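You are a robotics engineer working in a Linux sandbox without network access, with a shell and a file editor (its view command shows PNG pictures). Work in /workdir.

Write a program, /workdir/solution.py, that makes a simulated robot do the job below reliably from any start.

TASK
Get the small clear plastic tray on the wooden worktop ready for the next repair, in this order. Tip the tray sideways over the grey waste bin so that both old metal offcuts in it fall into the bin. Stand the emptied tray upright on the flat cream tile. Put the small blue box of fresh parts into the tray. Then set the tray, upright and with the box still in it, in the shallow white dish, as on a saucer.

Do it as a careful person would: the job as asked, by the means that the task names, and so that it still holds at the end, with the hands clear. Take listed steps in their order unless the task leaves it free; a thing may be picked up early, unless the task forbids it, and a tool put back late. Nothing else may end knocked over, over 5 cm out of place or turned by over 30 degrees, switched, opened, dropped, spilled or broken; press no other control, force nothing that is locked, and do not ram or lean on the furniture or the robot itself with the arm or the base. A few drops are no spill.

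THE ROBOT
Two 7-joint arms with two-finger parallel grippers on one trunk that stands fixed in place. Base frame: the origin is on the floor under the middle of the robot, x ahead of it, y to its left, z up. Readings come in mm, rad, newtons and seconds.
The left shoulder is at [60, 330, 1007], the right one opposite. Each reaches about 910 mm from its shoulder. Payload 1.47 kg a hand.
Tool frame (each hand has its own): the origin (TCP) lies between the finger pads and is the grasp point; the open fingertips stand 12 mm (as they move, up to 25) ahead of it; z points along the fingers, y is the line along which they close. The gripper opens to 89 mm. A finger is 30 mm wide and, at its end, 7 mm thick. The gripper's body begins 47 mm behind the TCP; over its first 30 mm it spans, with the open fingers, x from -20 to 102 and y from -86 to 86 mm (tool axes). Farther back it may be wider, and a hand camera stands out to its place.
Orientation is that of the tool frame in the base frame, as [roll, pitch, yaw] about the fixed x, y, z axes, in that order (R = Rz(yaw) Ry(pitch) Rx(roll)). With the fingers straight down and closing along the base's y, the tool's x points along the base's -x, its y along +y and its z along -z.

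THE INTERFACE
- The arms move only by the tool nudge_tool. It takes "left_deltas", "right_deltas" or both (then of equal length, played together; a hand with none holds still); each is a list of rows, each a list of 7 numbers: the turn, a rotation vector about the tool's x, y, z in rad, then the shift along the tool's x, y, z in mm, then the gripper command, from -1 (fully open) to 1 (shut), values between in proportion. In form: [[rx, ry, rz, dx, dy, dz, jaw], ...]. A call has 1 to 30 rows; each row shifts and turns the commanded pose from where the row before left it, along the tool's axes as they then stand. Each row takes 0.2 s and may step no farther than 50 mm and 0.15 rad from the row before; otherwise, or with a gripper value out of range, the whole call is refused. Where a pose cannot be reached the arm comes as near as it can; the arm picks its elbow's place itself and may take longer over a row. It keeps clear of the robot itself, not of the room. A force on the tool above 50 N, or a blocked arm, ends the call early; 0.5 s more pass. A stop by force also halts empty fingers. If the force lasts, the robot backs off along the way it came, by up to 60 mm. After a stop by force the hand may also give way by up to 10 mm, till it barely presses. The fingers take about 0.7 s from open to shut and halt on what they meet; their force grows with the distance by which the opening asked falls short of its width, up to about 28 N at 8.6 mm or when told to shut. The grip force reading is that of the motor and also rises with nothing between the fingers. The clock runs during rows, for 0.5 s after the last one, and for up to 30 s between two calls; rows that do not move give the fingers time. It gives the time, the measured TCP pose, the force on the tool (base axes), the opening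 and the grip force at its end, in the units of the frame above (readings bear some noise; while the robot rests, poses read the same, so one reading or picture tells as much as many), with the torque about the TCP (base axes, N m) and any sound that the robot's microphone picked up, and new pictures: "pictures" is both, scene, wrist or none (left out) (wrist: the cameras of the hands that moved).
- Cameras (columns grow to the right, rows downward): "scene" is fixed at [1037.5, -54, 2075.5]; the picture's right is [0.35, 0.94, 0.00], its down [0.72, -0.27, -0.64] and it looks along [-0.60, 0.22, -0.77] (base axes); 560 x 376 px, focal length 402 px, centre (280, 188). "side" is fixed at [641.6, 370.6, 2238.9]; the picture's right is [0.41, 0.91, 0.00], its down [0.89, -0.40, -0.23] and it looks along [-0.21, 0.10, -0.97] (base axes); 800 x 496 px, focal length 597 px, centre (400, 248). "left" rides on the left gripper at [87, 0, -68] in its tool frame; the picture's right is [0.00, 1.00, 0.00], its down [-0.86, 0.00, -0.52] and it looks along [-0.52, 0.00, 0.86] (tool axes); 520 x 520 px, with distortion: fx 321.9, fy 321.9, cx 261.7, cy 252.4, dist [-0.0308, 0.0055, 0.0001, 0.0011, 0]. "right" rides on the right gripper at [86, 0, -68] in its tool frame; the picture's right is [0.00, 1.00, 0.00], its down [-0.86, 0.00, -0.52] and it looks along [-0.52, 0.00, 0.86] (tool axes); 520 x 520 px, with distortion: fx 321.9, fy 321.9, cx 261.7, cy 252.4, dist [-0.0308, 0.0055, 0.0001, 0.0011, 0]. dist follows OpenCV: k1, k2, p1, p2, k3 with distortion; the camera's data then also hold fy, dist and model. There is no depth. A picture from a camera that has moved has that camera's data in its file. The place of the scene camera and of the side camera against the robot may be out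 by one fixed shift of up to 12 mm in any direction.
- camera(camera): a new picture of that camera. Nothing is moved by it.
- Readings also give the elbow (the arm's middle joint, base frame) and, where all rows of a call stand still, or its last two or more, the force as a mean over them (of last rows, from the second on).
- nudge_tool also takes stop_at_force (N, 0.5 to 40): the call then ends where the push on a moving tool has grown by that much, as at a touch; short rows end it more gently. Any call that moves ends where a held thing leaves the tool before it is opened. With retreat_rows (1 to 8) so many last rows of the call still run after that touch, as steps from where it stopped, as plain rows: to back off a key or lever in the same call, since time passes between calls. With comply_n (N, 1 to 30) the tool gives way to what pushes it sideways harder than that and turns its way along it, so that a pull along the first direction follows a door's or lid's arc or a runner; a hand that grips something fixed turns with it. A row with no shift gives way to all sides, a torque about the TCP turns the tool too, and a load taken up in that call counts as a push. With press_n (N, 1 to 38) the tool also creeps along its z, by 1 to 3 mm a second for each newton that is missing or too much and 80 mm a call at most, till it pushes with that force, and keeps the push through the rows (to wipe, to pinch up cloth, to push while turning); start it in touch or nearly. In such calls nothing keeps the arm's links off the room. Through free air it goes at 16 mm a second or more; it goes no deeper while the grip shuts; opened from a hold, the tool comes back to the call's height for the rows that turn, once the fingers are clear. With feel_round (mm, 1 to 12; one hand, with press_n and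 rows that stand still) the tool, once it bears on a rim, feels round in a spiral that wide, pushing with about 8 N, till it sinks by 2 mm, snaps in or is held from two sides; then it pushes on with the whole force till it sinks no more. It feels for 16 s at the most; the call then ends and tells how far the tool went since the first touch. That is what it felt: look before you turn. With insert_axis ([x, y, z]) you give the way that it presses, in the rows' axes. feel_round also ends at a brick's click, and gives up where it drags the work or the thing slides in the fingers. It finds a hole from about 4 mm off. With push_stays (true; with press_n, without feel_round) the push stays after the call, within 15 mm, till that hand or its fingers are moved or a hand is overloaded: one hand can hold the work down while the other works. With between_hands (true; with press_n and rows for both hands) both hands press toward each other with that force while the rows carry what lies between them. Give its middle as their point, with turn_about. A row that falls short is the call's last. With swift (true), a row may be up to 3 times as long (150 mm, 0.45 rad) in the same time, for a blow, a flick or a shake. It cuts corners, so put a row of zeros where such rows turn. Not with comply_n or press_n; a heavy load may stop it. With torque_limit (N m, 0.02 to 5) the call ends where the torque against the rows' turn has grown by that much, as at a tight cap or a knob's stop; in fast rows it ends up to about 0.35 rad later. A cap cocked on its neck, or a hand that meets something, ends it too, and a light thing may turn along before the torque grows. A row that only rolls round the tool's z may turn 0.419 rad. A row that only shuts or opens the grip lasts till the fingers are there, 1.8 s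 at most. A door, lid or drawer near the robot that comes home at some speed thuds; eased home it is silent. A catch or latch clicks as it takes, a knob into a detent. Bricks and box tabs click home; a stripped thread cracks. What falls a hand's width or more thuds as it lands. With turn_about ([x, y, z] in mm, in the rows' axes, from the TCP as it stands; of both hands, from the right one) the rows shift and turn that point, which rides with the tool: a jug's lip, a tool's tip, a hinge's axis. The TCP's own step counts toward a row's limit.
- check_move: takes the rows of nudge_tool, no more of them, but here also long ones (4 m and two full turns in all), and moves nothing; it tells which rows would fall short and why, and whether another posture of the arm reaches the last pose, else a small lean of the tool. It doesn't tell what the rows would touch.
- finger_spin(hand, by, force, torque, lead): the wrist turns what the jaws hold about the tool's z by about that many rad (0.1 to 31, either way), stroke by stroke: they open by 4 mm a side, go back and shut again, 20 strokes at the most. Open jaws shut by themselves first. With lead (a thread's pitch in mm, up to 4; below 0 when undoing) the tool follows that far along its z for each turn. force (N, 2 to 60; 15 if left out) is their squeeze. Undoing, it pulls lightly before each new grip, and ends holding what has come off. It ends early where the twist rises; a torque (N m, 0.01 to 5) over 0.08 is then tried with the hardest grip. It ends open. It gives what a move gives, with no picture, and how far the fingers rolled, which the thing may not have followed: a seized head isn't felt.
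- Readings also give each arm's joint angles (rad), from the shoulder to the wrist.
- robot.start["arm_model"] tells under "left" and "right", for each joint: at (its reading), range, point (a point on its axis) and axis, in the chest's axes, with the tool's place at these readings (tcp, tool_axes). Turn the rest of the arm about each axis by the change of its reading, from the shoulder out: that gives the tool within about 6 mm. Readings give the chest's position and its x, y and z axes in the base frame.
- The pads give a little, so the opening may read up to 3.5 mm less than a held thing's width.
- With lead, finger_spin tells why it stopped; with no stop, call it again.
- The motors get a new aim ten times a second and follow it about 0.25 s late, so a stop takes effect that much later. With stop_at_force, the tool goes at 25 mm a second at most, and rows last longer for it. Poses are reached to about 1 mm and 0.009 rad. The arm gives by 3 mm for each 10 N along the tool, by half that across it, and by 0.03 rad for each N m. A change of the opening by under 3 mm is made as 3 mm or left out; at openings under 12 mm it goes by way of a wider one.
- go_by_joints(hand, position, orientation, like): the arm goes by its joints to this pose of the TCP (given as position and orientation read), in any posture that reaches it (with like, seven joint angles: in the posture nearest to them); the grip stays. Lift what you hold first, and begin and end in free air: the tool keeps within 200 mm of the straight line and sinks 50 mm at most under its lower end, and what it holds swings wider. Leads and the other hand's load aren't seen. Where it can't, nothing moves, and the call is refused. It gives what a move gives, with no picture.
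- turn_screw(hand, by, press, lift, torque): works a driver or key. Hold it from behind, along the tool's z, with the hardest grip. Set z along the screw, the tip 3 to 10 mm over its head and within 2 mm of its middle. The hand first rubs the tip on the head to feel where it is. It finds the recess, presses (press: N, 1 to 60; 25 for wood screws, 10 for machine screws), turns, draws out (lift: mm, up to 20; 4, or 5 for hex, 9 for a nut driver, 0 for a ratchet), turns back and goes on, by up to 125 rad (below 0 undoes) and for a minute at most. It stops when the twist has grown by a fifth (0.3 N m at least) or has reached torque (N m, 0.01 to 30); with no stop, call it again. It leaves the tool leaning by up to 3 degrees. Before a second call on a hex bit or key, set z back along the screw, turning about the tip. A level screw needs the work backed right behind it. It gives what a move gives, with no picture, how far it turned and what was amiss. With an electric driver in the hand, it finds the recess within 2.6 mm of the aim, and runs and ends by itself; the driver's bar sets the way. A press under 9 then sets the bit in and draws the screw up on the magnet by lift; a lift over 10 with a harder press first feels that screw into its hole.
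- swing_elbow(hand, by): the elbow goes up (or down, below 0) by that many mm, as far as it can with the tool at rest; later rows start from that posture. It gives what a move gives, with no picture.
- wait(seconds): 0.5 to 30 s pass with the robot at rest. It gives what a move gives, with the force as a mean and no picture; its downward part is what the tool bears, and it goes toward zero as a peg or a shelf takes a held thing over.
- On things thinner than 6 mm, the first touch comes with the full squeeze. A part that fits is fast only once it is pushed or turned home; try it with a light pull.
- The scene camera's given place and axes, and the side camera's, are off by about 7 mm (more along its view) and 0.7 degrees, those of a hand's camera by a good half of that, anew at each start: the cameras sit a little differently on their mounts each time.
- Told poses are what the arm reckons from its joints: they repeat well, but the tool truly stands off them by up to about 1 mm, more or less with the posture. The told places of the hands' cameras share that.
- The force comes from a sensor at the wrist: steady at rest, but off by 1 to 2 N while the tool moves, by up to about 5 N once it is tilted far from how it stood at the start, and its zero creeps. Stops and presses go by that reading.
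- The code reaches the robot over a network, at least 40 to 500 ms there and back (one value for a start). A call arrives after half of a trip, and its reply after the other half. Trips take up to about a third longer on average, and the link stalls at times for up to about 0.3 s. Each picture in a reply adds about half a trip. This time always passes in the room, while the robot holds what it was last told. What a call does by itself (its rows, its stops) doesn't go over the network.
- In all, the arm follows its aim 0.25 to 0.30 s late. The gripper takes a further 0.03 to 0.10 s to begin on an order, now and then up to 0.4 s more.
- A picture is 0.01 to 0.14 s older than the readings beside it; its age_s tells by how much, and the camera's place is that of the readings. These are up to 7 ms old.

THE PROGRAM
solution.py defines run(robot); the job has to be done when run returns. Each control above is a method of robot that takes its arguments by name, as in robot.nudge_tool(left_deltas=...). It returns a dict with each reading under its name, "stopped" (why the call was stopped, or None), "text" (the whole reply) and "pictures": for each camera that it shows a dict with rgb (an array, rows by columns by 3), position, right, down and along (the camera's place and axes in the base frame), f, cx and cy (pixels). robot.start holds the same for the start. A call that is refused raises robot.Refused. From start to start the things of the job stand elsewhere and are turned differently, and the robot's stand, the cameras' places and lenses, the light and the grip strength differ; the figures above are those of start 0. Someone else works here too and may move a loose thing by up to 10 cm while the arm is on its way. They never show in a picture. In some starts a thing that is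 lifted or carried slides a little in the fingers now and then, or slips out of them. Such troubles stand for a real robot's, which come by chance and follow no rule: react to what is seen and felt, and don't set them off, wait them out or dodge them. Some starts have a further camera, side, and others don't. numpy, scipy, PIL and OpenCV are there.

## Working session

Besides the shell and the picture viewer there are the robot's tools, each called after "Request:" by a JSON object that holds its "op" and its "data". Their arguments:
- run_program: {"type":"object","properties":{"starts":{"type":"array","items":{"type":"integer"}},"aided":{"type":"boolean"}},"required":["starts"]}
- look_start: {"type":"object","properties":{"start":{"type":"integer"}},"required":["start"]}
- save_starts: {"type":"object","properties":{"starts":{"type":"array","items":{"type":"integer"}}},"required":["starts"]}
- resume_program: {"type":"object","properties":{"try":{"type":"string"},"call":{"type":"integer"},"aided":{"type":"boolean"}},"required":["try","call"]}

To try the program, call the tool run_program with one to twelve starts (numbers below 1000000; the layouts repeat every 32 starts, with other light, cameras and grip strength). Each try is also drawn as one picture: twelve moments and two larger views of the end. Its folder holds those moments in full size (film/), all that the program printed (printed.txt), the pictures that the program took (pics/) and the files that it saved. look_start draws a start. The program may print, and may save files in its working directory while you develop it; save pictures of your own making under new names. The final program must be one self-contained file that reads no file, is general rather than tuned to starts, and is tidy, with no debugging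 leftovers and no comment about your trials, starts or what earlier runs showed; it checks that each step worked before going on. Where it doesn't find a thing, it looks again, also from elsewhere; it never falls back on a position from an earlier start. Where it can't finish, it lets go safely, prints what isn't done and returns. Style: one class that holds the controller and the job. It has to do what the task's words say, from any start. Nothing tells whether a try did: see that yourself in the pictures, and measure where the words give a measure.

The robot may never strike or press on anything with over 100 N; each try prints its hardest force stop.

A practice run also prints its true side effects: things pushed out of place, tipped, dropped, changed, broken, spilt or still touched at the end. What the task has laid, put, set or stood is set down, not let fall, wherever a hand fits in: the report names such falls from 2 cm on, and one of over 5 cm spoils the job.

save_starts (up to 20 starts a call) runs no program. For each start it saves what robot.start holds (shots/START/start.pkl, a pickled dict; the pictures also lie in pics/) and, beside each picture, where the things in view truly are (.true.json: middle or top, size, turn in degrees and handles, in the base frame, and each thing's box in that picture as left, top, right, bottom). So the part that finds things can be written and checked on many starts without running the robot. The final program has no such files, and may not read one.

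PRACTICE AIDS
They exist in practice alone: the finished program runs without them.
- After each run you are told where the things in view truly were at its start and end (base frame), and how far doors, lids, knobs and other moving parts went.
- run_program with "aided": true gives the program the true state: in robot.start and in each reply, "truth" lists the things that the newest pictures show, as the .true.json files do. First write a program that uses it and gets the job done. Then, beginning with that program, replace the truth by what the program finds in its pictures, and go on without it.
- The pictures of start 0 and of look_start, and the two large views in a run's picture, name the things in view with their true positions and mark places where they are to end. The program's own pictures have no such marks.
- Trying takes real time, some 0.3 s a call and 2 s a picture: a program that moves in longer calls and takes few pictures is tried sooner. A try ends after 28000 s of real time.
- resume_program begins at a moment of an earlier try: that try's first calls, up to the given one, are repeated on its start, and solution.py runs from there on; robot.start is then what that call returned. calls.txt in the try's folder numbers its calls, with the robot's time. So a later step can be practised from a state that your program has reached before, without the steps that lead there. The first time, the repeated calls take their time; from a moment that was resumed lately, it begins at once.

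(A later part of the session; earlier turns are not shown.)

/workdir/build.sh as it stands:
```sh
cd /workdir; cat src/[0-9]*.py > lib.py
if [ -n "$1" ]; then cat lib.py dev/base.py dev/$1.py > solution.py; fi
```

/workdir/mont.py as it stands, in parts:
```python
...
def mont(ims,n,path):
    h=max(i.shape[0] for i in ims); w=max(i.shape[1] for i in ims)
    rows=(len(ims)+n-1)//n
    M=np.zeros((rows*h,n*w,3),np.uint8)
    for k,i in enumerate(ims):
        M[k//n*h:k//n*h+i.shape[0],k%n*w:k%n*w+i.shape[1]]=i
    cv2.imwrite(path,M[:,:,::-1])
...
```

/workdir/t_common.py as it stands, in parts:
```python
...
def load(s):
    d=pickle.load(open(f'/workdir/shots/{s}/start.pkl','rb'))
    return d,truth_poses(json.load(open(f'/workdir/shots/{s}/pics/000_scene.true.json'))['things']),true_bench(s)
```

```bash
cd /workdir && cat src/55_look.py src/60_run.py
```

```text
    # ------------------------------------------------------------------------------ looking

    def view(self, camera, picture=None):
        """A picture of that camera, new unless given, with the camera's place put right."""
        view = make_view(picture or self.call("camera", camera=camera)["pictures"][camera])
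        view.bench = self.bench
        if camera in HANDS:
            tool, wide = self.tool(camera), self.held and self.held.width > 2 * WALL
            view.camera = shifted(view.camera, tool[:3, :3] @ self.camera_shifts[camera])
            view.blockers = hand_solids(tool, self.gap(camera) + (9 if wide else 0))
        return view

    def survey(self):
        """Finds where the hands' cameras really sit, and the bench and the bin."""
        pictures = self.robot.start["pictures"]
        for hand, arm in self.arms.items():
            self.camera_shifts[hand] = camera_shift(make_view(pictures[hand]), self.tool(hand), self.gap(hand))
            arm.camera = shifted(arm.camera, self.camera_shifts[hand])
        self.overviews = [self.view(hand, pictures[hand]) for hand in HANDS]
        views = self.overviews + [self.view(camera, pictures[camera]) for camera in pictures if camera not in HANDS]
        self.bench = fit_bench(self.overviews, fit_bench(views, search_bench(views, self.random), 40), 25)
        self.things["bin"] = fit_bin(self.overviews, fit_bin(views, search_bin(views, self.bench), 30), 25)

    def look(self, hand, overview=False):
        """Takes a picture with the hand's camera and brings all that is known up to date."""
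        view = self.view(hand)
        if overview:
            self.overviews.append(view)
            view.bench = self.bench = fit_bench(self.overviews, self.bench, 10)
        if self.held:
            self.watch_held(view)
        other_arm = arm_solids(self.arms[OTHER[hand]], self.joints(OTHER[hand]))
        view = blocked(view, furniture(self.bench, OVER_WORKTOP) + other_arm)
        if "box" in self.unchecked and self.handled in self.things and not self.held:
            self.check_level(view, self.known()["box"])
        for name in self.loose():
            if name in self.things:
                self.track(view, name)
        missing = []
        while missing != self.missing():
            missing = self.missing()
            for name in missing:
                if name not in self.things:
                    self.search(view, name)
        if "box" in self.things and not self.held:
            self.map_clutter(view)
        return view

    def loose(self):
        """The things that are not in a hand."""
        carried = (self.held.name, *riders(self.things, self.held.name)) if self.held else ()
        return [name for name in SIZE if name not in carried]

    def missing(self):
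        return [name for name in self.loose() if name not in self.things]

    def known(self):
        """Where the things stand or, if they are missing, were last seen."""
        return {**{name: frame for name, (frame, _) in self.last_seen.items()}, **self.things}

    def check_level(self, view, box):
        """Forgets the thing that was last handled if the box, which should stand level, shows aslant."""
        if lean_of(box) < ASLANT and shows_aslant(view, box):
            self.forget(self.handled)

    def view_of(self, view, name, host=None):
        """The view with all blanked out that could hide a thing or be taken for it."""
        below = (name, host, host_of(self.things, host))
        view = blocked(view, [thing_solid(other, frame) for other, frame in self.things.items() if other not in below])
        return view_for_tray(view, host, self.things[host]) if host and name == "tray" else view

    def track(self, view, name):
        """Refines where a thing stands as far as the picture shows it, or forgets it if it has gone."""
        frame, host = self.things[name], bearer_of(self.things, name)
        away = length(frame[:3, 3] - view.camera[:3, 3])
        seen = fit_thing(self.view_of(view, name, host), name, frame, 7)
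        if away > 480 or seen.share < 0.2 or not seen.sides:
            return
        if seen.mean > ON_HOST[name] if host else seen.worst > 0.3:
            self.things = after(self.things, name, partway(frame, seen.frame, max(ramp(away, 420, 220), 0.15)))
            if seen.sides >= 3:
                self.unchecked.discard(name)
        elif seen.share > 0.3 and (host or seen.mean < 0.45):
            self.forget(name)
        elif not riders(self.things, name):
            self.search(view, name)

    def search(self, view, name):
        """Looks for a thing on the edge of another, then on what may bear it, and then on the worktop."""
        fallen = name == self.handled and name in HOSTS and not self.held
        found = find_aslant(view, name, self.known(), self.random) if fallen else None
        if found is not None:
            self.things, self.unchecked = after(self.known(), name, found), set()
            return
        for host in HOSTS.get(name, ()):
            if found is None and host in self.things and host in self.loose() and name in self.last_seen:
                found = find_on_host(self.view_of(view, name, host), name, host, self.things[host] @ seat(host))
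        if found is None:
            mistakable = name != "box" and set(self.missing()) - {name, "box"}
            found = find_on_worktop(self.view_of(view, name), name, 4 if mistakable else 3)
        if found is not None:
            self.things = stacked({**self.things, name: found})
            self.unchecked.discard(name)
            if name == "box" and host_of(self.things, name):
                self.unchecked.add(name)

    def forget(self, name):
        for gone in (name, *riders(self.things, name)):
            self.last_seen[gone] = self.things.pop(gone), 120

    def map_clutter(self, view):
        """Notes where other things than those of the job lie on the worktop."""
        known = [thing_solid(name, frame) for name, frame in self.things.items()]
        cells = transform(self.bench, grid(*WORK_CELLS, [FLOOR / 2])).reshape(*map(len, WORK_CELLS), 3)
        votes = self.votes + clutter_votes(blocked(view, known))
        self.votes = np.clip(votes, -1, 1.5) * (distance(known, cells) > CELL)
        self.clutter = clutter_solids(self.bench, self.votes > 0)

    def size_up(self):
        """Measures the grip while the gripped thing still stands, and how a fit of its free pose errs."""
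        held = self.held
        view, pushed = self.view(held.hand), inverse(held.origin) @ self.tool(held.hand) @ inverse(held.grip)
        frame = held.origin @ upright(pushed[:3, 3] * (1, 1, 0), yaw_of(pushed))
        self.things, host = after(self.things, held.name, frame), bearer_of(self.things, held.name)
        if held.load is not None:
            self.things["box"] = fit_thing(view, "box", self.things["box"], 4).frame
        plain = self.view_of(view, held.name, host)
        frame = fit_twisted(plain, frame) if held.name == "box" else fit_thing(plain, held.name, frame, 3).frame
        self.things[held.name], held.grip = frame, inverse(frame) @ self.tool(held.hand)
        if held.load is not None:
            held.load = inverse(frame) @ self.things["box"]
        held.bias = inverse(frame) @ fit_held(view, held, frame, -np.inf).frame

    def watch_held(self, view):
        """Follows how the held thing slides in the fingers, and the box in the held tray."""
        held, tool, gap = self.held, self.tool(self.held.hand), self.gap(self.held.hand)
        guess = tool @ inverse(held.grip) @ held.bias
        if held.name == "box" and abs(gap - held.gap) > 1.5:
            guess, held.gap, held.width = fit_twisted(view, guess), gap, max(gap, SIZE["box"][0])
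        shown = fit_held(view, held, guess)
        held.swung = shown.merit < LEAST_MERIT
        if not held.swung:
            frame = shown.frame @ inverse(held.bias)
            self.things[held.name], held.grip, held.load = frame, inverse(frame) @ tool, shown.load
            if held.load is not None:
                self.things["box"] = frame @ held.load

    def look_around(self):
        """Looks from one place after another until every thing is found, and seen where it was set down."""
        points = transform(self.bench, grid(np.arange(10, 900, 25), np.arange(10, 560, 25), [10]))
        unseen = np.ones(len(points))
        for _ in range(10):
            wanted = self.unchecked.union(self.missing())
            if not wanted:
                return
            weights, options = np.zeros(len(points)), []
            for name in wanted:
                frame, spread = self.last_seen.get(name, (self.bench @ pose(WORK_MIDDLE), 250))
                weights += unseen / (1 + (length(points[:, :2] - frame[:2, 3]) / spread) ** 6)
            for hand, arm in self.arms.items():
                world = self.world(hand, self.things, least=20.0)
                world.low.append(solid(self.bench, (0, 0, 0), (1500, 620, 70)))
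                plans = plan_look(arm, world, points, weights * (distance(world.tall, points) > 5), self.random)
                options += [(cost, hand, choose(plans, 0)) for cost in plans["cost"]]
            if options:
                _, hand, plan = min(options, key=lambda option: option[0])
                self.rest(OTHER[hand])
                self.set_gap(hand, GAP_OPEN)
                if self.go_to_posture(hand, plan["joints"]):
                    self.look(hand, overview=True)
                    unseen[plan["shown"]] *= 0.1
        if self.missing():
            raise RuntimeError("not found: " + ", ".join(self.missing()))

    def peek(self, name):
        """Moves the held thing about so that the camera can look past it for a missing thing."""
        points = self.last_seen[name][0][:3, 3] * (1, 1, 0) + grid(*[np.linspace(-120, 120, 9)] * 2, [WORKTOP_Z + 10])
        unseen = np.ones(len(points))
        for _ in range(6):
            if name in self.things or not self.held:
                return
            held, arm = self.held, self.arms[self.held.hand]
            plans = repeat(self.standing(held.hand, held.grip, held.width), 200)
            goals = turned(plans["tool"], np.outer(self.random.uniform(-0.6, 0.6, 200), UP))
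            goals = shifted(goals, self.random.uniform((-130, -130, 0), (130, 130, 0), (200, 3)))
            goals[:, 2, 3] = WORKTOP_Z + self.random.uniform(120, 260, 200)
            plans = follow(arm, self.world(held.hand, self.things, held.name), plans, goals, held.name)
            if count(plans):
                shown = in_sight_past(arm, plans["tool"], points, plans["grip"], held.name)
                best = (shown @ unseen - 3 * plans["cost"]).argmax()
                unseen[shown[best]] *= 0.3
                self.convey([plans["tool"][best]])

    def check_bin(self):
        """Looks down past the held tray. Tells whether the bin still stands there, or else notes where it does."""
        solids = furniture(self.bench, OVER_WORKTOP) + [thing_solid("tray", self.things["tray"])]
        found = find_bin_below(blocked(self.view(self.held.hand), solids), self.things["bin"])
        if near(found, self.things["bin"], 30, np.pi):
            return True
        self.things["bin"] = found
        return False

    def stands(self, name, planned):
        """Whether the thing is still about where it was when a move was planned."""
        return name in self.things and near(self.things[name], planned, 15, 0.25)

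    # ----------------------------------------------------------------------------- handling

    def pick_up(self, way):
        """Aims at the thing, looking twice more on the way, and grips it."""
        hand, name, reach = way.hand, way.step.name, way.reach
        planned = self.things[name]
        self.rest(OTHER[hand])
        self.set_gap(hand, reach["gap"])
        if not self.go_to_posture(hand, reach["joints"]):
            return
        for _ in range(2):
            self.look(hand)
            if not self.stands(name, planned):
                return
            grasp = self.things[name] @ reach["open"]
            above = shifted(grasp, ABOVE * UP)
            if not self.can_follow(hand, [above, grasp]) or self.move(hand, [above], 20):
                return
        self.settle(hand, above)
        if self.move(hand, [grasp], 5, stop_at_force=6):
            return
        self.set_gap(hand, 0)
        if self.gap(hand) < 1.5 or not -5.5 < self.gap(hand) - reach["width"] < (22 if name == "box" else 4):
            self.set_gap(hand, reach["gap"])
            return
        load = inverse(self.things["tray"]) @ self.things["box"] if "box" in riders(self.things, name) else None
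        self.held = SimpleNamespace(hand=hand, name=name, grip=reach["grip"], load=load, gap=self.gap(hand),
                                    width=max(reach["width"], self.gap(hand)), origin=self.things[name])
        self.handled = name
        self.size_up()

    def carry(self, goals, step=42.0, **options):
        """Moves the held thing. Tells whether it got there, still between the fingers."""
        if not self.held:
            return False
        stopped = self.move(self.held.hand, goals, step, **options)
        self.things = after(self.things, self.held.name, self.tool(self.held.hand) @ inverse(self.held.grip))
        if self.gap(self.held.hand) < self.held.gap / 2 or "left the tool" in (stopped or ""):
            self.lose()
        return bool(self.held) and not stopped

    def convey(self, goals):
        """Carries the held thing from pose to pose, with a look at it after each."""
        for goal in goals:
            if not (self.held and self.can_follow(self.held.hand, [goal]) and self.carry([goal])):
                return False
            self.inspect()
        return bool(self.held)

    def inspect(self):
        """Looks at the held thing, and puts it back if it has swung round in the fingers."""
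        view = self.look(self.held.hand)
        if self.held.swung:
            self.let_go()
        return view

    def lose(self):
        """Notes that the thing has left the fingers, and opens them."""
        held, self.held = self.held, None
        self.forget(held.name)
        self.set_gap(held.hand, min(held.width + RELEASE, GAP_OPEN))

    def pour(self, plan):
        """Tips the tray over the bin and rights it, unless it has slid to the fingertips. Tells whether it is empty.

        It counts as empty when nothing shows in it, and both offcuts were heard to land or it was tipped twice.
        """
        if not (self.convey(plan["path"][1:3]) and grip_depth(self.held) > LAST_DEPTH and self.check_bin()):
            return False
        if not self.pours:
            self.thuds = 0
        self.pours += self.carry(plan["pour"][1:], 34)
        if self.carry(plan["pour"][2::-1], 44):
            self.emptied = self.pours >= 2 or self.pours == 1 and self.thuds >= 2
            self.check_empty(self.inspect())
        return self.emptied and bool(self.held)

    def check_empty(self, view):
        """Takes the tray for not yet emptied if the picture shows an offcut in it."""
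        if self.emptied and not self.stood and self.pours < MOST_POURS and "tray" in self.things:
            self.emptied = not shows_offcut(view, self.things["tray"])

    def set_down(self, step, plan):
        """Brings the held thing over its place, looking twice more, lowers it till it bears, and lets go."""
        held, planned = self.held, self.things.get(step.host)
        if not self.convey(plan["path"][-4:-2]):
            return
        for last in (False, True):
            if step.host and not self.stands(step.host, planned):
                return
            spot = spots_of(step, self.things)[plan["spot"]][0]
            ends = shifted(spot @ held.grip, np.outer(np.arange(DROPS[-1] + 3), UP))
            world = self.world(held.hand, self.things, held.name)
            drop = np.argmax(np.minimum(room_to_open(world, ends, np.full(len(ends), held.width)), 21))
            above = shifted(ends[0], step.lift * UP)
            if not self.can_follow(held.hand, [above, ends[drop]]) or not (last or self.convey([above])):
                return
        self.settle(held.hand, above)
        lowest = ends[drop] if drop > 3 else shifted(ends[0], -4 * UP)
        through = ((step.lift < 20 or self.carry([shifted(ends[0], 20 * UP)], 5, stop_at_force=5))
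                   and self.carry([lowest], 2, stop_at_force=3))
        height = self.tool(held.hand)[2, 3]
        if self.held and height > ends[drop, 2, 3] + 7:
            self.carry([above], 10)
        elif self.held:
            # The press is taken off first, or the fingers would sink as they open.
            rise = (height - lowest[2, 3]) * through + max(ends[drop, 2, 3] - height, 0) * (drop > 0)
            if rise > 1:
                self.move(held.hand, [shifted(self.tool(held.hand), rise * UP)])
            self.release(spot)
            self.shifted.append(None if step.host else held.name)

    def release(self, spot):
        """Opens the fingers on the thing at this spot, where it has yet to be seen."""
        held, self.held = self.held, None
        self.set_gap(held.hand, min(held.width + RELEASE, GAP_OPEN))
        self.things = after(self.things, held.name, spot)
        for name in (held.name, *riders(self.things, held.name)):
            self.unchecked.add(name)
            self.last_seen[name] = self.things[name], 60

    def finish_step(self, step, plan=None):
        """Does the rest of the step with the held thing, planning anew after each hitch."""
        for _ in range(6):
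            to_pour = step.pour and not self.emptied
            if self.held and step.host in self.missing() and not to_pour:
                self.peek(step.host)
            if not self.held or step.host in self.missing() or to_pour and grip_depth(self.held) <= LAST_DEPTH:
                return
            plan = plan or self.plan_carry(step)
            if not plan:
                return
            if not to_pour or self.pour(plan):
                self.set_down(step, plan)
            plan = None

    def do_step(self, step):
        """Lifts the gripped thing and does the step with it; if it slides at once, it goes back for a new grip."""
        held, lift = self.held, 1.5 * step.lift
        plan, depth = self.plan_carry(step, lift), grip_depth(held)
        if not plan:
            self.let_go()
        elif self.carry([shifted(self.tool(held.hand), lift * UP)], 15):
            self.inspect()
            if step.pour and grip_depth(held) < depth - 4:
                self.finish_step(make_step(held.name, None, [(held.origin, 0)]))
            else:
                self.finish_step(step, plan)
        if self.held:
            places = [(frame, 0) for frame in self.free_places(held.name)[:60]]
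            self.finish_step(make_step(held.name, None, places + [(held.origin, 0)]))
        self.let_go()

    def let_go(self):
        """The last resort: feels its way back to where the held thing stood, and leaves it there."""
        held = self.held
        if not held:
            return
        down = held.origin @ held.grip
        if length((self.tool(held.hand) - down)[:2, 3]) > 15:
            plan = self.plan_carry(make_step(held.name, None, [(shifted(held.origin, 30 * UP), 0)]))
            self.carry(plan["path"][1:-1] if plan else [shifted(down, 70 * UP)], 10, stop_at_force=8)
        self.carry([down], 5, stop_at_force=4)
        if self.held:
            self.release(held.origin)

    # ------------------------------------------------------------------------------ the whole

    def undone(self):
        """The parts of the job that have not been seen to be done."""
        boxed = lies_in(self.things, "box", "tray")
        done = {"tip the offcuts into the bin": self.emptied, "stand the tray on the tile": self.stood,
                "put the box into the tray": boxed,
                "set the tray in the dish": boxed and lies_in(self.things, "tray", "dish")}
        return [part for part in done if not done[part]]

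    def work(self):
        """Round after round: sees how things stand, and makes the move that is due."""
        self.survey()
        for _ in range(ROUNDS):
            self.look_around()
            self.stood |= self.emptied and lies_in(self.things, "tray", "tile")
            if not self.undone():
                return
            way = self.plan_next()
            if not way.hand:
                self.forget(way.step.name)
                continue
            self.pick_up(way)
            if self.held:
                self.do_step(way.step)
            self.back_off(way.hand)
            self.check_empty(self.look(way.hand))

    def withdraw(self):
        """Puts back what is still held and takes both hands clear."""
        if self.held:
            hand = self.held.hand
            self.let_go()
            self.back_off(hand)
        for hand in HANDS:
            self.rest(hand)

    def run(self):
        for part in (self.work, self.withdraw):
            try:
                part()
            except (RuntimeError, self.robot.Refused) as trouble:
                print("Stopped:", trouble)
        if self.undone():
            print("Not done:", "; ".join(self.undone()))
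        elif self.unchecked:
            print("All is set down, but not seen to stand right:", ", ".join(sorted(self.unchecked)))
        else:
            print("The job is done.")


def run(robot):
    TrayJob(robot).run()
```

```bash
cd /workdir && ls runs/030_start94/pics | head -50; ls runs/030_start94/film; cat t_m.py; cat mont.py; cat dev/base.py; cat dev/real.py; cat dev/resume.py; cat d.sh
```

```text
000_left.json
000_left.png
000_right.json
000_right.png
000_scene.json
000_scene.png
000_side.json
000_side.png
008_right.json
008_right.png
015_right.json
015_right.png
017_right.json
017_right.png
022_right.json
022_right.png
026_right.json
026_right.png
033_right.json
033_right.png
035_right.json
035_right.png
044_right.json
044_right.png
046_right.json
046_right.png
049_right.json
049_right.png
051_right.json
051_right.png
052_right.json
052_right.png
055_right.json
055_right.png
057_right.json
057_right.png
058_right.json
058_right.png
062_right.json
062_right.png
065_right.json
065_right.png
067_right.json
067_right.png
069_right.json
069_right.png
078_right.json
078_right.png
082_right.json
082_right.png
00_0s.png
01_12s.png
02_57s.png
03_96s.png
04_107s.png
05_122s.png
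06_148s.png
07_166s.png
08_187s.png
09_208s.png
10_245s.png
11_259s.png
import pickle,sys,cv2
from mont import mont
log=pickle.load(open(sys.argv[1]+'/log.pkl','rb'))
ims=[]
for i,e in enumerate(log):
    if i==0: continue
    for c,p in e[2].get('pictures',{}).items():
        im=p['rgb'].copy(); cv2.putText(im,f'{i} {e[3] if len(e)>3 and e[3] else ""}',(5,25),0,0.8,(255,0,0),2); ims.append(cv2.resize(im,(400,400)) if im.shape[0]==520 else cv2.resize(im,(400,int(400*im.shape[0]/im.shape[1]))))
a=int(sys.argv[2]) if len(sys.argv)>2 else 0; b=int(sys.argv[3]) if len(sys.argv)>3 else a+20
print(len(ims)); mont(ims[a:b],5,'view/m.png')
import pickle,os,numpy as np,cv2,sys
def mont(ims,n,path):
    h=max(i.shape[0] for i in ims); w=max(i.shape[1] for i in ims)
    rows=(len(ims)+n-1)//n
    M=np.zeros((rows*h,n*w,3),np.uint8)
    for k,i in enumerate(ims):
        M[k//n*h:k//n*h+i.shape[0],k%n*w:k%n*w+i.shape[1]]=i
    cv2.imwrite(path,M[:,:,::-1])
if __name__=='__main__':
  for cam in ['scene','side','left']:
    ims=[]
    for s in range(12):
        d=pickle.load(open(f'shots/{s}/start.pkl','rb'))
        i=d['pictures'][cam]['rgb'].copy()
        cv2.putText(i,str(s),(5,25),0,1,(255,0,0),2)
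        ims.append(i)
    mont(ims,3 if cam!='left' else 4,f'view/m_{cam}.png')

# ======== dev layer
import pickle, time
NAMES={'screw tray':'tray','waste bin':'bin','ceramic soldering tile':'tile','motors box':'box','parts dish':'dish'}
def truth_poses(things):
    out={}
    for t in things:
        if t['name'] in NAMES and 'tilt' in t and 'centre' in t and (t['name']!='motors box' or sorted(t['size'])==[34,46,48]):
            n=NAMES[t['name']]; h=270 if n=='bin' else SIZE[n][2]
            out[n]=upright((*t['centre'][:2],t['centre'][2]-h/2),0 if n=='bin' else np.radians(t['yaw']+(90 if n in('tray','box') else 0)))
    return out
def short(T): return f"{np.round(T[:3,3],1).tolist()} y{np.degrees(yaw_of(T)):.0f}"
def desc(w):
    if not w.hand: return 'none'
    r=w.reach; sk=np.degrees(wrap(yaw_of(r['open']),np.pi/2)); return f"{w.step.name}->{w.step.host} {w.hand[0]} w{r['width']:2.0f} l{np.degrees(np.arcsin(r['grip'][2,0])):3.0f} s{sk:3.0f} c{w.cost:4.1f}"
class Dev(TrayJob):
    verbose=False
    def __init__(self,robot):
        super().__init__(robot); self.log=[('start',{},robot.start,None)]; self.note=None; self.phase='survey'; self.out=open('dev.txt','w')
    def say(self,*a): print(f'[{len(self.log)-1}]',*a,file=self.out,flush=True)
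    def call(self,control,**k):
        try: r=super().call(control,**k)
        except self.robot.Refused as e:
            self.say('REFUSED',control,e); raise
        h=self.held
        if 'truth' in r: self.watch_truth(r)
        self.log.append((control,k,r,dict(phase=self.phase,things=dict(self.things),bench=self.bench,emptied=self.emptied,held=dict(vars(h)) if h else None)))
        if h and 'truth' in r and control!='camera' and self.gap(h.hand)<h.gap+3:
            c=[t['centre'] for t in r['truth'] if NAMES.get(t['name'])==h.name and 'tilt' in t and 'centre' in t and (h.name!='box' or sorted(t['size'])==[34,46,48])]
            if c:
                c=transform(inverse(self.tool(h.hand)),c)[0]
                if hasattr(h,'c') and length(c-h.c)>3.6: self.say('  SLID',h.name,(c-h.c).round(1),'in thing',(h.grip[:3,:3]@(c-h.c)).round(1),f"t{r['time_s']} since grip {r['time_s']-h.t0:.1f} z{self.tool(h.hand)[2,3]:.0f} n{len(k.get(h.hand+'_deltas',[]))}")
                if not hasattr(h,'c'): h.t0=r['time_s']
                h.c=c
        h=k.get('hand') or ('left' if 'left_deltas' in k else 'right')
        snd=[l for l in r['text'].split('\n') if 'sound' in l.lower() or 'heard' in l.lower()]
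        if (self.verbose or r.get('stopped') or snd) and control!='camera':
            n=len(k.get(h+'_deltas',[]))
            self.say(f"  {control[:5]} {h[0]} n{n} t{r.get('time_s')} p{r.get(h+'_position')} gap {r.get(h+'_finger_gap')} gf {r.get(h+'_gripper_force')} F{r.get(h+'_ft_force')}", (r['stopped'] or '')[:110], *snd)
        return r
    def watch_truth(self,r):
        seen=self.__dict__.setdefault('seen',{}); held=self.held and (self.held.name,'box' if self.held.load is not None else '') or ()
        for n,f in truth_poses(r['truth']).items():
            if n in held or n in self.unchecked: seen.pop(n,None); continue
            if n in seen and length((f-seen[n])[:3,3])>8: self.say('MOVED',n,short(seen[n]),'->',short(f),self.phase)
            seen[n]=f
        for n in held: seen.pop(n,None)
    def save(self): pickle.dump(self.log,open('log.pkl','wb'))
    def plan_next(self):
        t=time.process_time(); w=super().plan_next(); self.say('PLAN',desc(w),f'{time.process_time()-t:.0f}s'); return w
    def plan_dish_shift(self,cost,rate):
        w=super().plan_dish_shift(cost,rate); self.say(f'dish cost {cost:.1f}',w and desc(w)); return w
    def plan_carry(self,step,lift=0.):
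        p=super().plan_carry(step,lift)
        if p is None: self.say('NO CARRY')
        elif 'pour' in p:
            t=p['pour'][-1]@inverse(self.held.grip); self.say(f"  pour c{p['cost']:.1f} tray at",((t@pose((0,0,9)))[:3,3]-self.things['bin'][:3,3]-270*UP).round(),'down in tray',(-t[2,:3]).round(2),'tool z',p['pour'][-1][:3,2].round(2))
        return p
    def let_go(self):
        if self.held: self.say('LET GO',self.held.name,getattr(self.held,'swung',None))
        super().let_go()
    def lose(self): self.say('LOST',self.held.name); super().lose()
def _wrap(name):
    def f(self,*a,**k):
        old,self.phase=self.phase,name
        if name!='look_around': self.say(name)
        try: return getattr(TrayJob,name)(self,*a,**k)
        finally: self.phase=old if name=='put_aside' else 'after'
    return f
for _n in ('pick_up','pour','set_down','look_around','peek'): setattr(Dev,_n,_wrap(_n))
def go(cls,robot):
    j=cls(robot)
    try: j.run()
    finally: j.say('END',j.undone(),j.reading['time_s']); j.save()
class Real(Dev):
    def truth(self):
        return truth_poses(self.log[-1][2].get('truth',[]))
    def look(self,hand,overview=False):
        before=dict(self.things); g=self.held and self.held.grip; t=time.process_time()
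        view=super().look(hand,overview); tr=self.truth(); out=[]
        self.log[-1][3]['after']=dict(things=dict(self.things),held=dict(vars(self.held)) if self.held else None,clutter=self.clutter,bench=self.bench)
        for n in SIZE:
            if n in before and n not in self.things: out.append(f'FORGOT {n}')
            elif n in self.things and n not in before: out.append(f'found {n} {short(self.things[n])}')
            elif n in self.things and n in self.loose() and not near(before[n],self.things[n],8,.15): out.append(f'JUMP {n} {short(before[n])} -> {short(self.things[n])}')
            if n in tr and n in self.things:
                e=(self.things[n]@pose((0,0,SIZE[n][2]/2))-tr[n]@pose((0,0,SIZE[n][2]/2)))[:3,3]; y=np.degrees(wrap(yaw_of(self.things[n])-yaw_of(tr[n]),np.pi/2 if n=='box' else np.pi))
                if length(e)>6 or abs(y)>4 and lean_of(self.things[n])<.3: out.append(f'ERR {n} {e.round(1)} {y:.0f}')
        if self.held and g is not None and not near(g,self.held.grip,2,.04):
            d=inverse(g)@self.held.grip; out.append(f'slid {self.held.name} {difference(g,self.held.grip)[0].round(1)} {np.degrees(length(difference(g,self.held.grip)[1])):.0f}deg depth {grip_depth(self.held):.1f}')
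        if out: self.say('  look','; '.join(out))
        return view
    def check_empty(self,view):
        e=self.emptied; super().check_empty(view)
        if self.pours and not self.emptied: self.say('NOT EMPTY',e,self.thuds,self.pours)
    def size_up(self):
        g=self.held.grip; super().size_up(); h=self.held
        self.say(f'  grip {h.name} gap {h.gap} off {difference(g,h.grip)[0].round(1)} {np.degrees(difference(g,h.grip)[1][2]):.0f} bias {h.bias[:3,3].round(1)} {np.degrees(lean_of(h.bias)):.0f} depth {grip_depth(h):.1f}')
def run(robot): go(Real,robot)
# resumes the job's state from an earlier try's log
def restore(robot,run,i):
    log=pickle.load(open(f'/workdir/runs/{run}/log.pkl','rb')); now=robot.start
    class R:
        start=log[0][2]; Refused=robot.Refused
        def __getattr__(s,k): return getattr(robot,k)
    j=Real(R()); j.survey(); n=log[i][3]
    j.reading=[e[2] for e in log[:i+1] if 'left_position' in e[2]][-1]; j.things=dict(n['things']); j.bench=n['bench']; j.emptied=j.stood=n['emptied']; j.pours=1; j.thuds=2
    if n['held']: j.held=SimpleNamespace(**n['held']); j.jaws[j.held.hand]=1.
    return j
def show(j,tag):
    r=j.log[-1][2]; h=j.hand
    print(tag,r.get(h+'_position'),r.get(h+'_finger_gap'),r.get(h+'_ft_force'),(r.get('stopped') or '')[:30],[(t['name'][-4:],t['centre'],t['tilt'],t['yaw']) for t in r.get('truth',[]) if t['name'] in NAMES and 'tilt' in t and t['name'][-3:]!='bin' and t['name'][-4:]!='dish'])
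# dev log without the quiet lines
for r in "$@"; do echo "== $r"; grep -vE 'the force on the tool changed|\] (pick_up|pour|set_down)$|dish cost .* None$|  pour c|heard: thud, thud$|   grip .* off \[ *-?[01]\.[0-9]* +-?[01]\.[0-9]* +-?[01]\.[0-9]* *\]' runs/$(echo $r | sed 's/_/_start/')/dev.txt | sed -E 's/ p\[.*F\[[^]]*\]//; s/found ([a-z]+) \[[^]]*\] y-?[0-9]+/+\1/g; s/  +/ /g' | grep -v 'look +dish; +tile; +tray; +box$' | cut -c1-150 | uniq | awk '/PLAN/{printf "%s %s%s%s%s%s%s | ",$1,$3,$4,$5,$6,$7,$8; next} {print}'; done
```

```bash
cd /workdir && cp solution.py final_c9.py
cat > t_pics.py <<'E'
import sys,glob,cv2,json,os,numpy as np
from mont import mont
fs=sorted(glob.glob(f'runs/{sys.argv[1]}/pics/*.png'))
fs=[f for f in fs if not os.path.basename(f).startswith('000')][int(sys.argv[2]):int(sys.argv[3])]
ims=[]
for f in fs:
    im=cv2.resize(cv2.imread(f)[:,:,::-1],(360,360)).copy(); j=json.load(open(f[:-4]+'.json'))
    cv2.putText(im,os.path.basename(f)[:3]+' '+str(np.round(j['position']).astype(int).tolist()),(5,18),0,.55,(255,0,255),2); ims.append(im)
mont(ims,5,'view/m.png')
E
python t_pics.py 030_start94 0 15; cp view/m.png view/m94.png; python t_pics.py 030_start104 10 30; sh build.sh real
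```

```text
(no output)
```

View /workdir/view/m94.png

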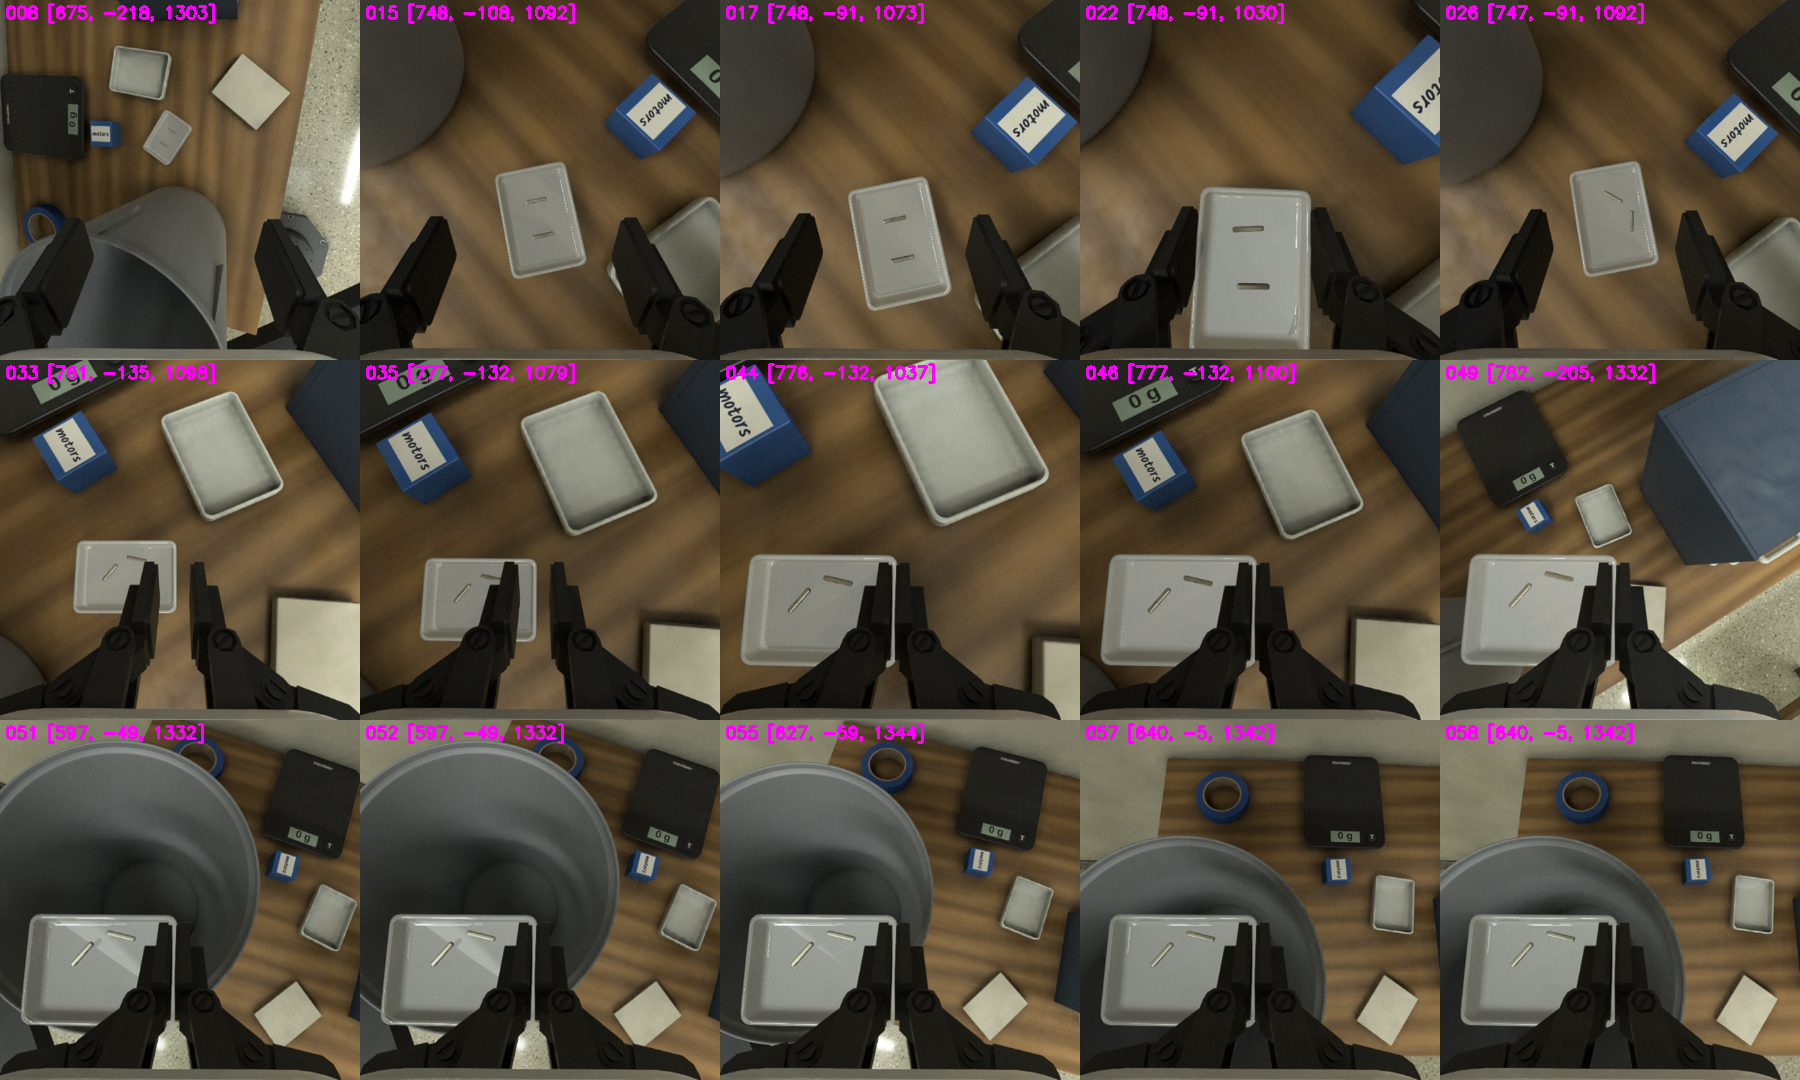

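View /workdir/view/m.png

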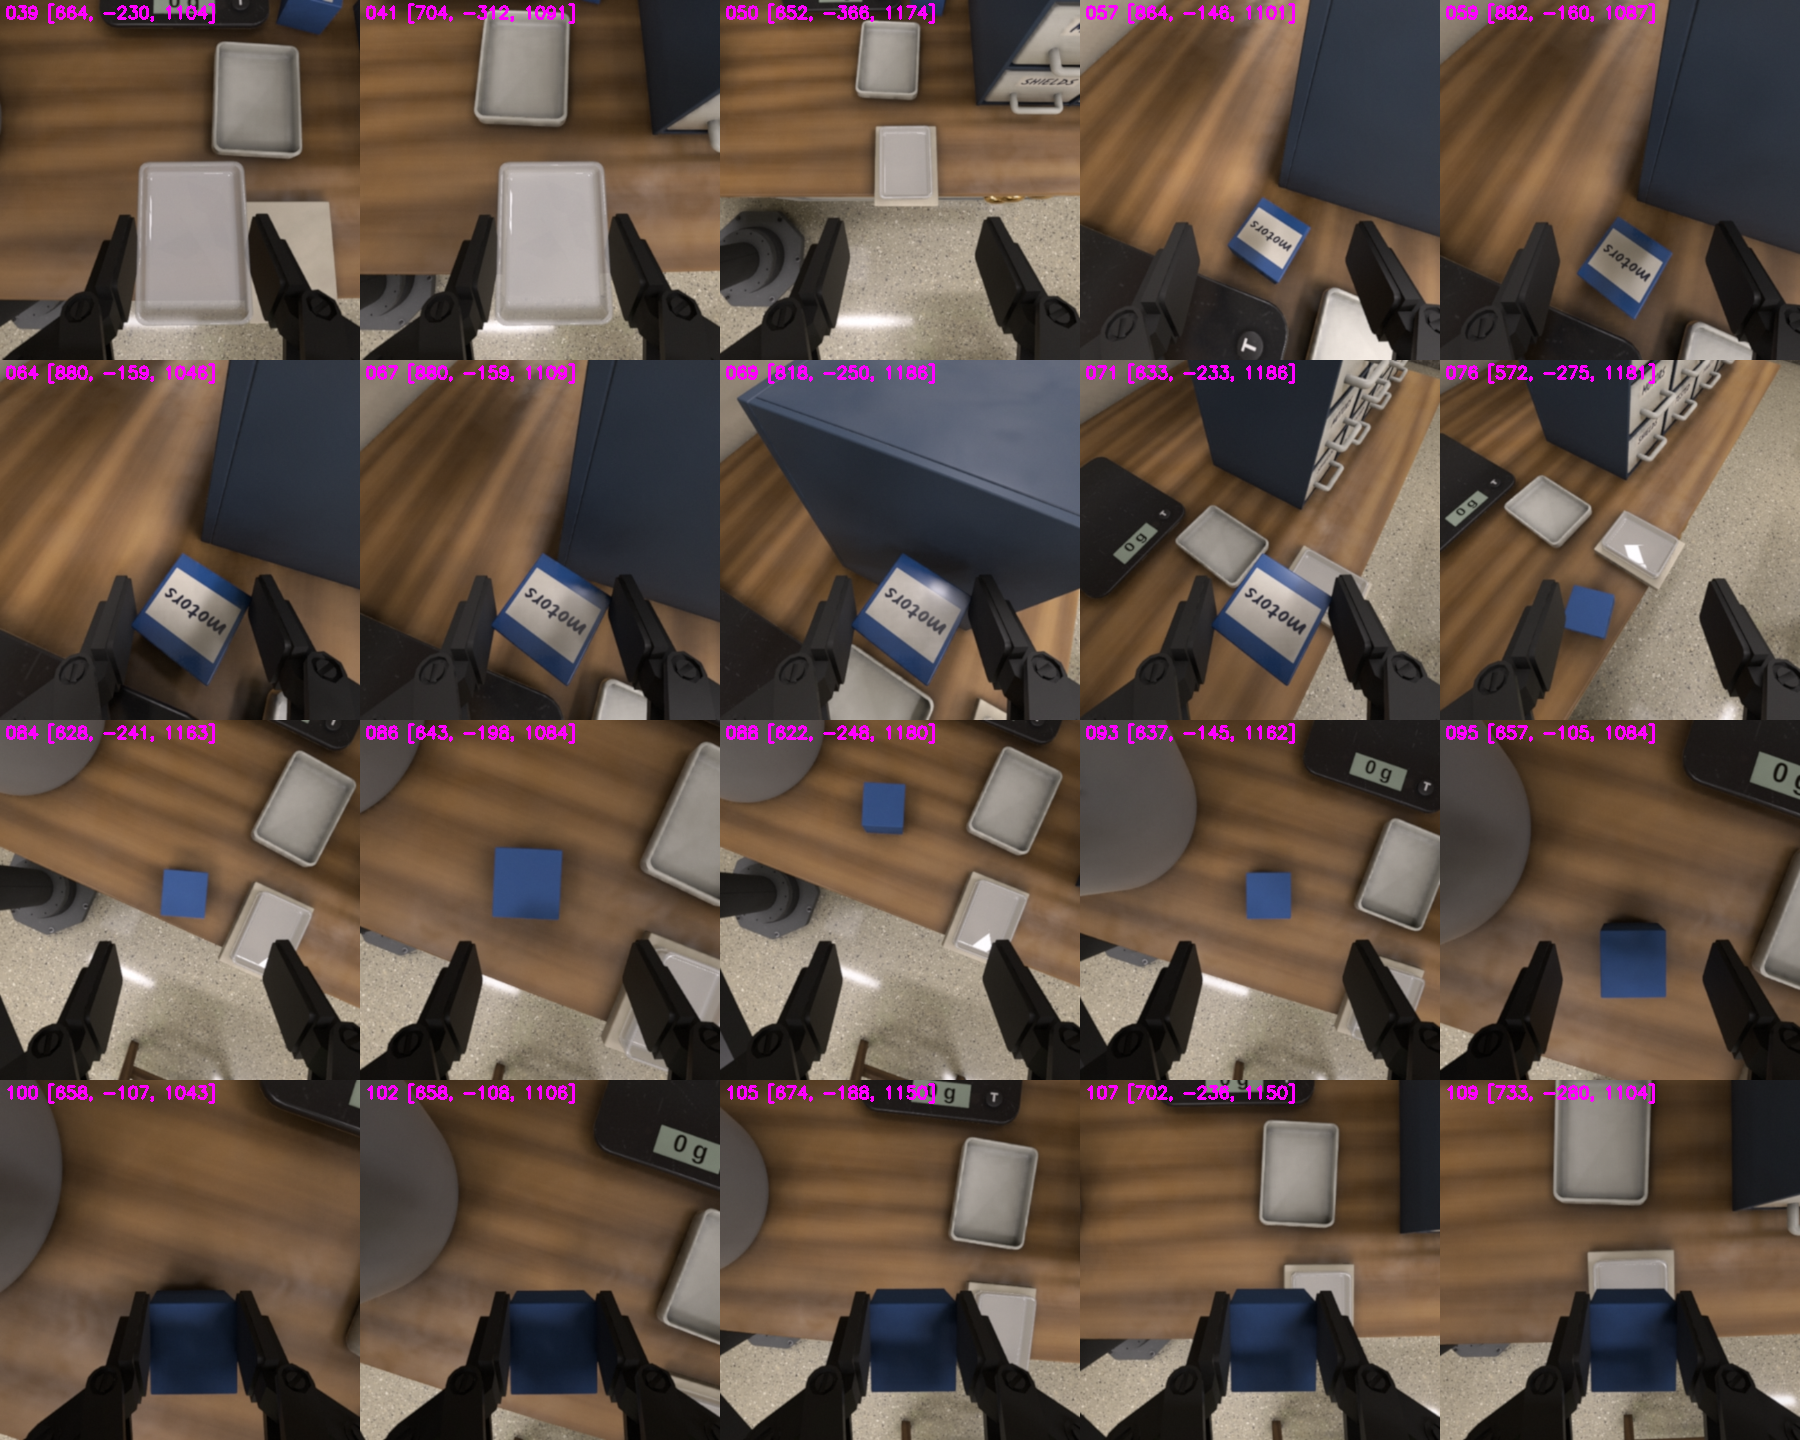

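Request:
{"op": "run_program", "data": {"starts": [94,104], "aided": true}}

```text
start 94: the program ran to its end; ended at 198 s after 98 calls; force stops 0; side effects: none; picture: runs/031_start94/film.png
truly, at the start (base frame, mm): screw tray middle [752.0, -114.0, 904.0], turned 16.0 degrees; waste bin middle [513.0, -21.0, 1030.0], turned 168.0 degrees; metal offcut middle [747.0, -99.0, 900.0], turned 16.0 degrees; ceramic soldering tile middle [718.0, -272.0, 901.0], turned 10.0 degrees; motors box middle [838.0, -22.0, 912.0], turned -132.0 degrees; screw tray top [752.0, -114.0, 899.0], turned 16.0 degrees; parts dish middle [876.0, -148.0, 903.0], turned 38.0 degrees; cable box middle [831.0, 173.0, 1337.0], turned -42.0 degrees
truly, at the end (base frame, mm): screw tray middle [875.0, -148.0, 908.0], turned -51.0 degrees; waste bin middle [513.0, -21.0, 1030.0], turned 168.0 degrees; metal offcut middle [475.0, -68.0, 900.0], turned -164.0 degrees; ceramic soldering tile middle [718.0, -272.0, 901.0], turned 10.0 degrees; motors box middle [875.0, -147.0, 920.0], turned -139.0 degrees; screw tray top [875.0, -148.0, 903.0], turned -51.0 degrees; parts dish middle [876.0, -148.0, 903.0], turned 38.0 degrees; cable box middle [831.0, 173.0, 1337.0], turned -42.0 degrees
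truly, parts that move: cameras drawer slides from 0 (shut) to 130 (open) mm: 0 at the start, 0 to 0 on the way, 0 at the end; motors drawer slides from 0 (shut) to 130 (open) mm: 0 at the start, 0 to 0 on the way, 0 at the end; shields drawer slides from 0 (shut) to 130 (open) mm: 0 at the start, 0 to 0 on the way, 0 at the end; kitchen scale tare button slides from 0 (shut) to 2 (open) mm: -0 at the start, -0 to -0 on the way, -0 at the end; boards drawer slides from 0 (shut) to 130 (open) mm: 0 at the start, 0 to 0 on the way, 0 at the end; picks drawer slides from 0 (shut) to 130 (open) mm: 0 at the start, 0 to 0 on the way, 0 at the end; grey cupboard drawer slides from 0 (shut) to 475 (open) mm: 0 at the start, 0 to 0 on the way, 0 at the end; tested drawer slides from 0 (shut) to 130 (open) mm: 0 at the start, 0 to 0 on the way, 0 at the end
The job is done.

start 104: the program ran to its end; ended at 146 s after 94 calls; force stops 0; side effects: none; picture: runs/031_start104/film.png
truly, at the start (base frame, mm): screw tray middle [645.0, -139.0, 904.0], turned 31.0 degrees; waste bin middle [523.0, 25.0, 1030.0], turned 34.0 degrees; ceramic soldering tile middle [698.0, -320.0, 901.0], turned 45.0 degrees; motors box middle [904.0, -167.0, 912.0], turned 30.0 degrees; screw tray top [645.0, -139.0, 899.0], turned 31.0 degrees; parts dish middle [786.0, -201.0, 903.0], turned -138.0 degrees; cable box middle [831.0, 173.0, 1337.0], turned -42.0 degrees; masking tape middle [684.0, 161.0, 907.0], turned 45.0 degrees
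truly, at the end (base frame, mm): screw tray middle [786.0, -201.0, 908.0], turned -49.0 degrees; waste bin middle [523.0, 25.0, 1030.0], turned 34.0 degrees; ceramic soldering tile middle [698.0, -320.0, 901.0], turned 45.0 degrees; motors box middle [786.0, -201.0, 920.0], turned 45.0 degrees; screw tray top [786.0, -201.0, 903.0], turned -49.0 degrees; parts dish middle [786.0, -201.0, 903.0], turned -138.0 degrees; cable box middle [831.0, 173.0, 1337.0], turned -42.0 degrees; masking tape middle [684.0, 161.0, 907.0], turned 45.0 degrees
truly, parts that move: cameras drawer slides from 0 (shut) to 130 (open) mm: 0 at the start, 0 to 0 on the way, 0 at the end; kitchen scale tare button slides from 0 (shut) to 2 (open) mm: -0 at the start, -0 to -0 on the way, -0 at the end; motors drawer slides from 0 (shut) to 130 (open) mm: 0 at the start, 0 to 0 on the way, 0 at the end; shields drawer slides from 0 (shut) to 130 (open) mm: 0 at the start, 0 to 0 on the way, 0 at the end; boards drawer slides from 0 (shut) to 130 (open) mm: 0 at the start, 0 to 0 on the way, 0 at the end; picks drawer slides from 0 (shut) to 130 (open) mm: 0 at the start, 0 to 0 on the way, 0 at the end; tested drawer slides from 0 (shut) to 130 (open) mm: 0 at the start, 0 to 0 on the way, 0 at the end; grey cupboard drawer slides from 0 (shut) to 475 (open) mm: 0 at the start, 0 to 0 on the way, 0 at the end
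The job is done.
```

```bash
cd /workdir && sh d.sh 031_94 031_104; cat > peekstate.py <<'E'
import pickle
def run(robot):
    r=robot.start
    r2=robot.camera(camera='side') if 'side' in getattr(robot,'cameras',['side']) else robot.camera(camera='scene')
    for k in ('time_s','stopped','right_position','right_orientation','right_ft_force','right_finger_gap','right_joint angles','right_elbow','heard'): print(k,r.get(k))
    for t in r2.get('truth',[]):
        if t['name'] in('waste bin','motors box','screw tray') and 'tilt' in t: print(t['name'],t['centre'],t['tilt'],t['yaw'])
    pickle.dump((r,r2),open('st.pkl','wb'))
E
cp peekstate.py solution.py
```

```text
== 031_94
[6] tray->tilerw3l50 | [17] grip tray gap 2.9 off [ 2.1 -1.1 1.1] 0 bias [0. 0. 0.] 0 depth 11.4
[41] box->trayrw47l50s | [67] tray->dishrw60l40s | [98] END [] 198.0
== 031_104
[6] tray->tilerw3l40 | [20] look slid tray [-0. -0.9 2. ] 3deg depth 11.6
[39] box->trayrw47l60s | [49] grip box gap 63.2 off [ 2. 2.4 -0. ] -1 bias [-0. 0. -0.1] 0 depth 15.5
[53] look slid box [0.4 0.4 0.5] 3deg depth 15.5
[64] tray->dishrw60l30s | [94] END [] 145.5
```

Request:
{"op": "resume_program", "data": {"try": "030_start94", "call": 26, "aided": true}}

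```text
start 94: the program crashed; ended at 104 s after 0 calls; force stops 1, the hardest at 69 N; side effects: bin was pushed out of place; picture: runs/032_start94/film.png
truly, at the start (base frame, mm): screw tray middle [752.0, -114.0, 904.0], turned 16.0 degrees; waste bin middle [513.0, -21.0, 1030.0], turned 168.0 degrees; metal offcut middle [747.0, -99.0, 900.0], turned 16.0 degrees; ceramic soldering tile middle [718.0, -272.0, 901.0], turned 10.0 degrees; motors box middle [838.0, -22.0, 912.0], turned -132.0 degrees; screw tray top [752.0, -114.0, 899.0], turned 16.0 degrees; parts dish middle [876.0, -148.0, 903.0], turned 38.0 degrees; cable box middle [831.0, 173.0, 1337.0], turned -42.0 degrees
truly, at the end (base frame, mm): screw tray middle [745.0, -96.0, 904.0], turned 15.0 degrees; waste bin middle [568.0, 15.0, 1030.0], turned 172.0 degrees; metal offcut middle [744.0, -79.0, 900.0], turned -25.0 degrees; metal offcut middle [761.0, -99.0, 900.0], turned 93.0 degrees; ceramic soldering tile middle [718.0, -272.0, 901.0], turned 10.0 degrees; motors box middle [838.0, -22.0, 912.0], turned -132.0 degrees; screw tray top [745.0, -96.0, 899.0], turned 15.0 degrees; parts dish middle [876.0, -148.0, 903.0], turned 38.0 degrees; kitchen scale tare button middle [946.0, -23.0, 914.0], slid to -0.0 (shut 0.0, open 2.0); grey cupboard drawer middle [687.0, -13.0, 780.0], slid to 0.0 (shut 0.0, open 475.0); motors drawer middle [928.0, -317.0, 997.0], slid to 0.0 (shut 0.0, open 130.0); shields drawer middle [928.0, -317.0, 922.0], slid to 0.0 (shut 0.0, open 130.0); cameras drawer middle [928.0, -317.0, 1072.0], slid to 0.0 (shut 0.0, open 130.0); kitchen scale middle [968.0, 77.0, 904.0], turned -45.0 degrees; picks drawer middle [1016.0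, -405.0, 997.0], slid to 0.0 (shut 0.0, open 130.0); tested drawer middle [1016.0, -405.0, 922.0], slid to 0.0 (shut 0.0, open 130.0)
truly, parts that move: cameras drawer slides from 0 (shut) to 130 (open) mm: 0 at the start, 0 to 0 on the way, 0 at the end; motors drawer slides from 0 (shut) to 130 (open) mm: 0 at the start, 0 to 0 on the way, 0 at the end; shields drawer slides from 0 (shut) to 130 (open) mm: 0 at the start, 0 to 0 on the way, 0 at the end; kitchen scale tare button slides from 0 (shut) to 2 (open) mm: -0 at the start, -0 to -0 on the way, -0 at the end; grey cupboard drawer slides from 0 (shut) to 475 (open) mm: 0 at the start, 0 to 0 on the way, 0 at the end; picks drawer slides from 0 (shut) to 130 (open) mm: 0 at the start, 0 to 0 on the way, 0 at the end; tested drawer slides from 0 (shut) to 130 (open) mm: 0 at the start, 0 to 0 on the way, 0 at the end; boards drawer slides from 0 (shut) to 130 (open) mm: 0 at the start, 0 to 0 on the way, 0 at the end
Traceback (most recent call last):
  File "solution.py", line 4, in run
    r2=robot.camera(camera='side') if 'side' in getattr(robot,'cameras',['side']) else robot.camera(camera='scene')
                                      ^^^^^^^^^^^^^^^^^^^^^^^^^^^^^^^^^^^^^^^^^^^
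TypeError: argument of type 'function' is not iterable
```

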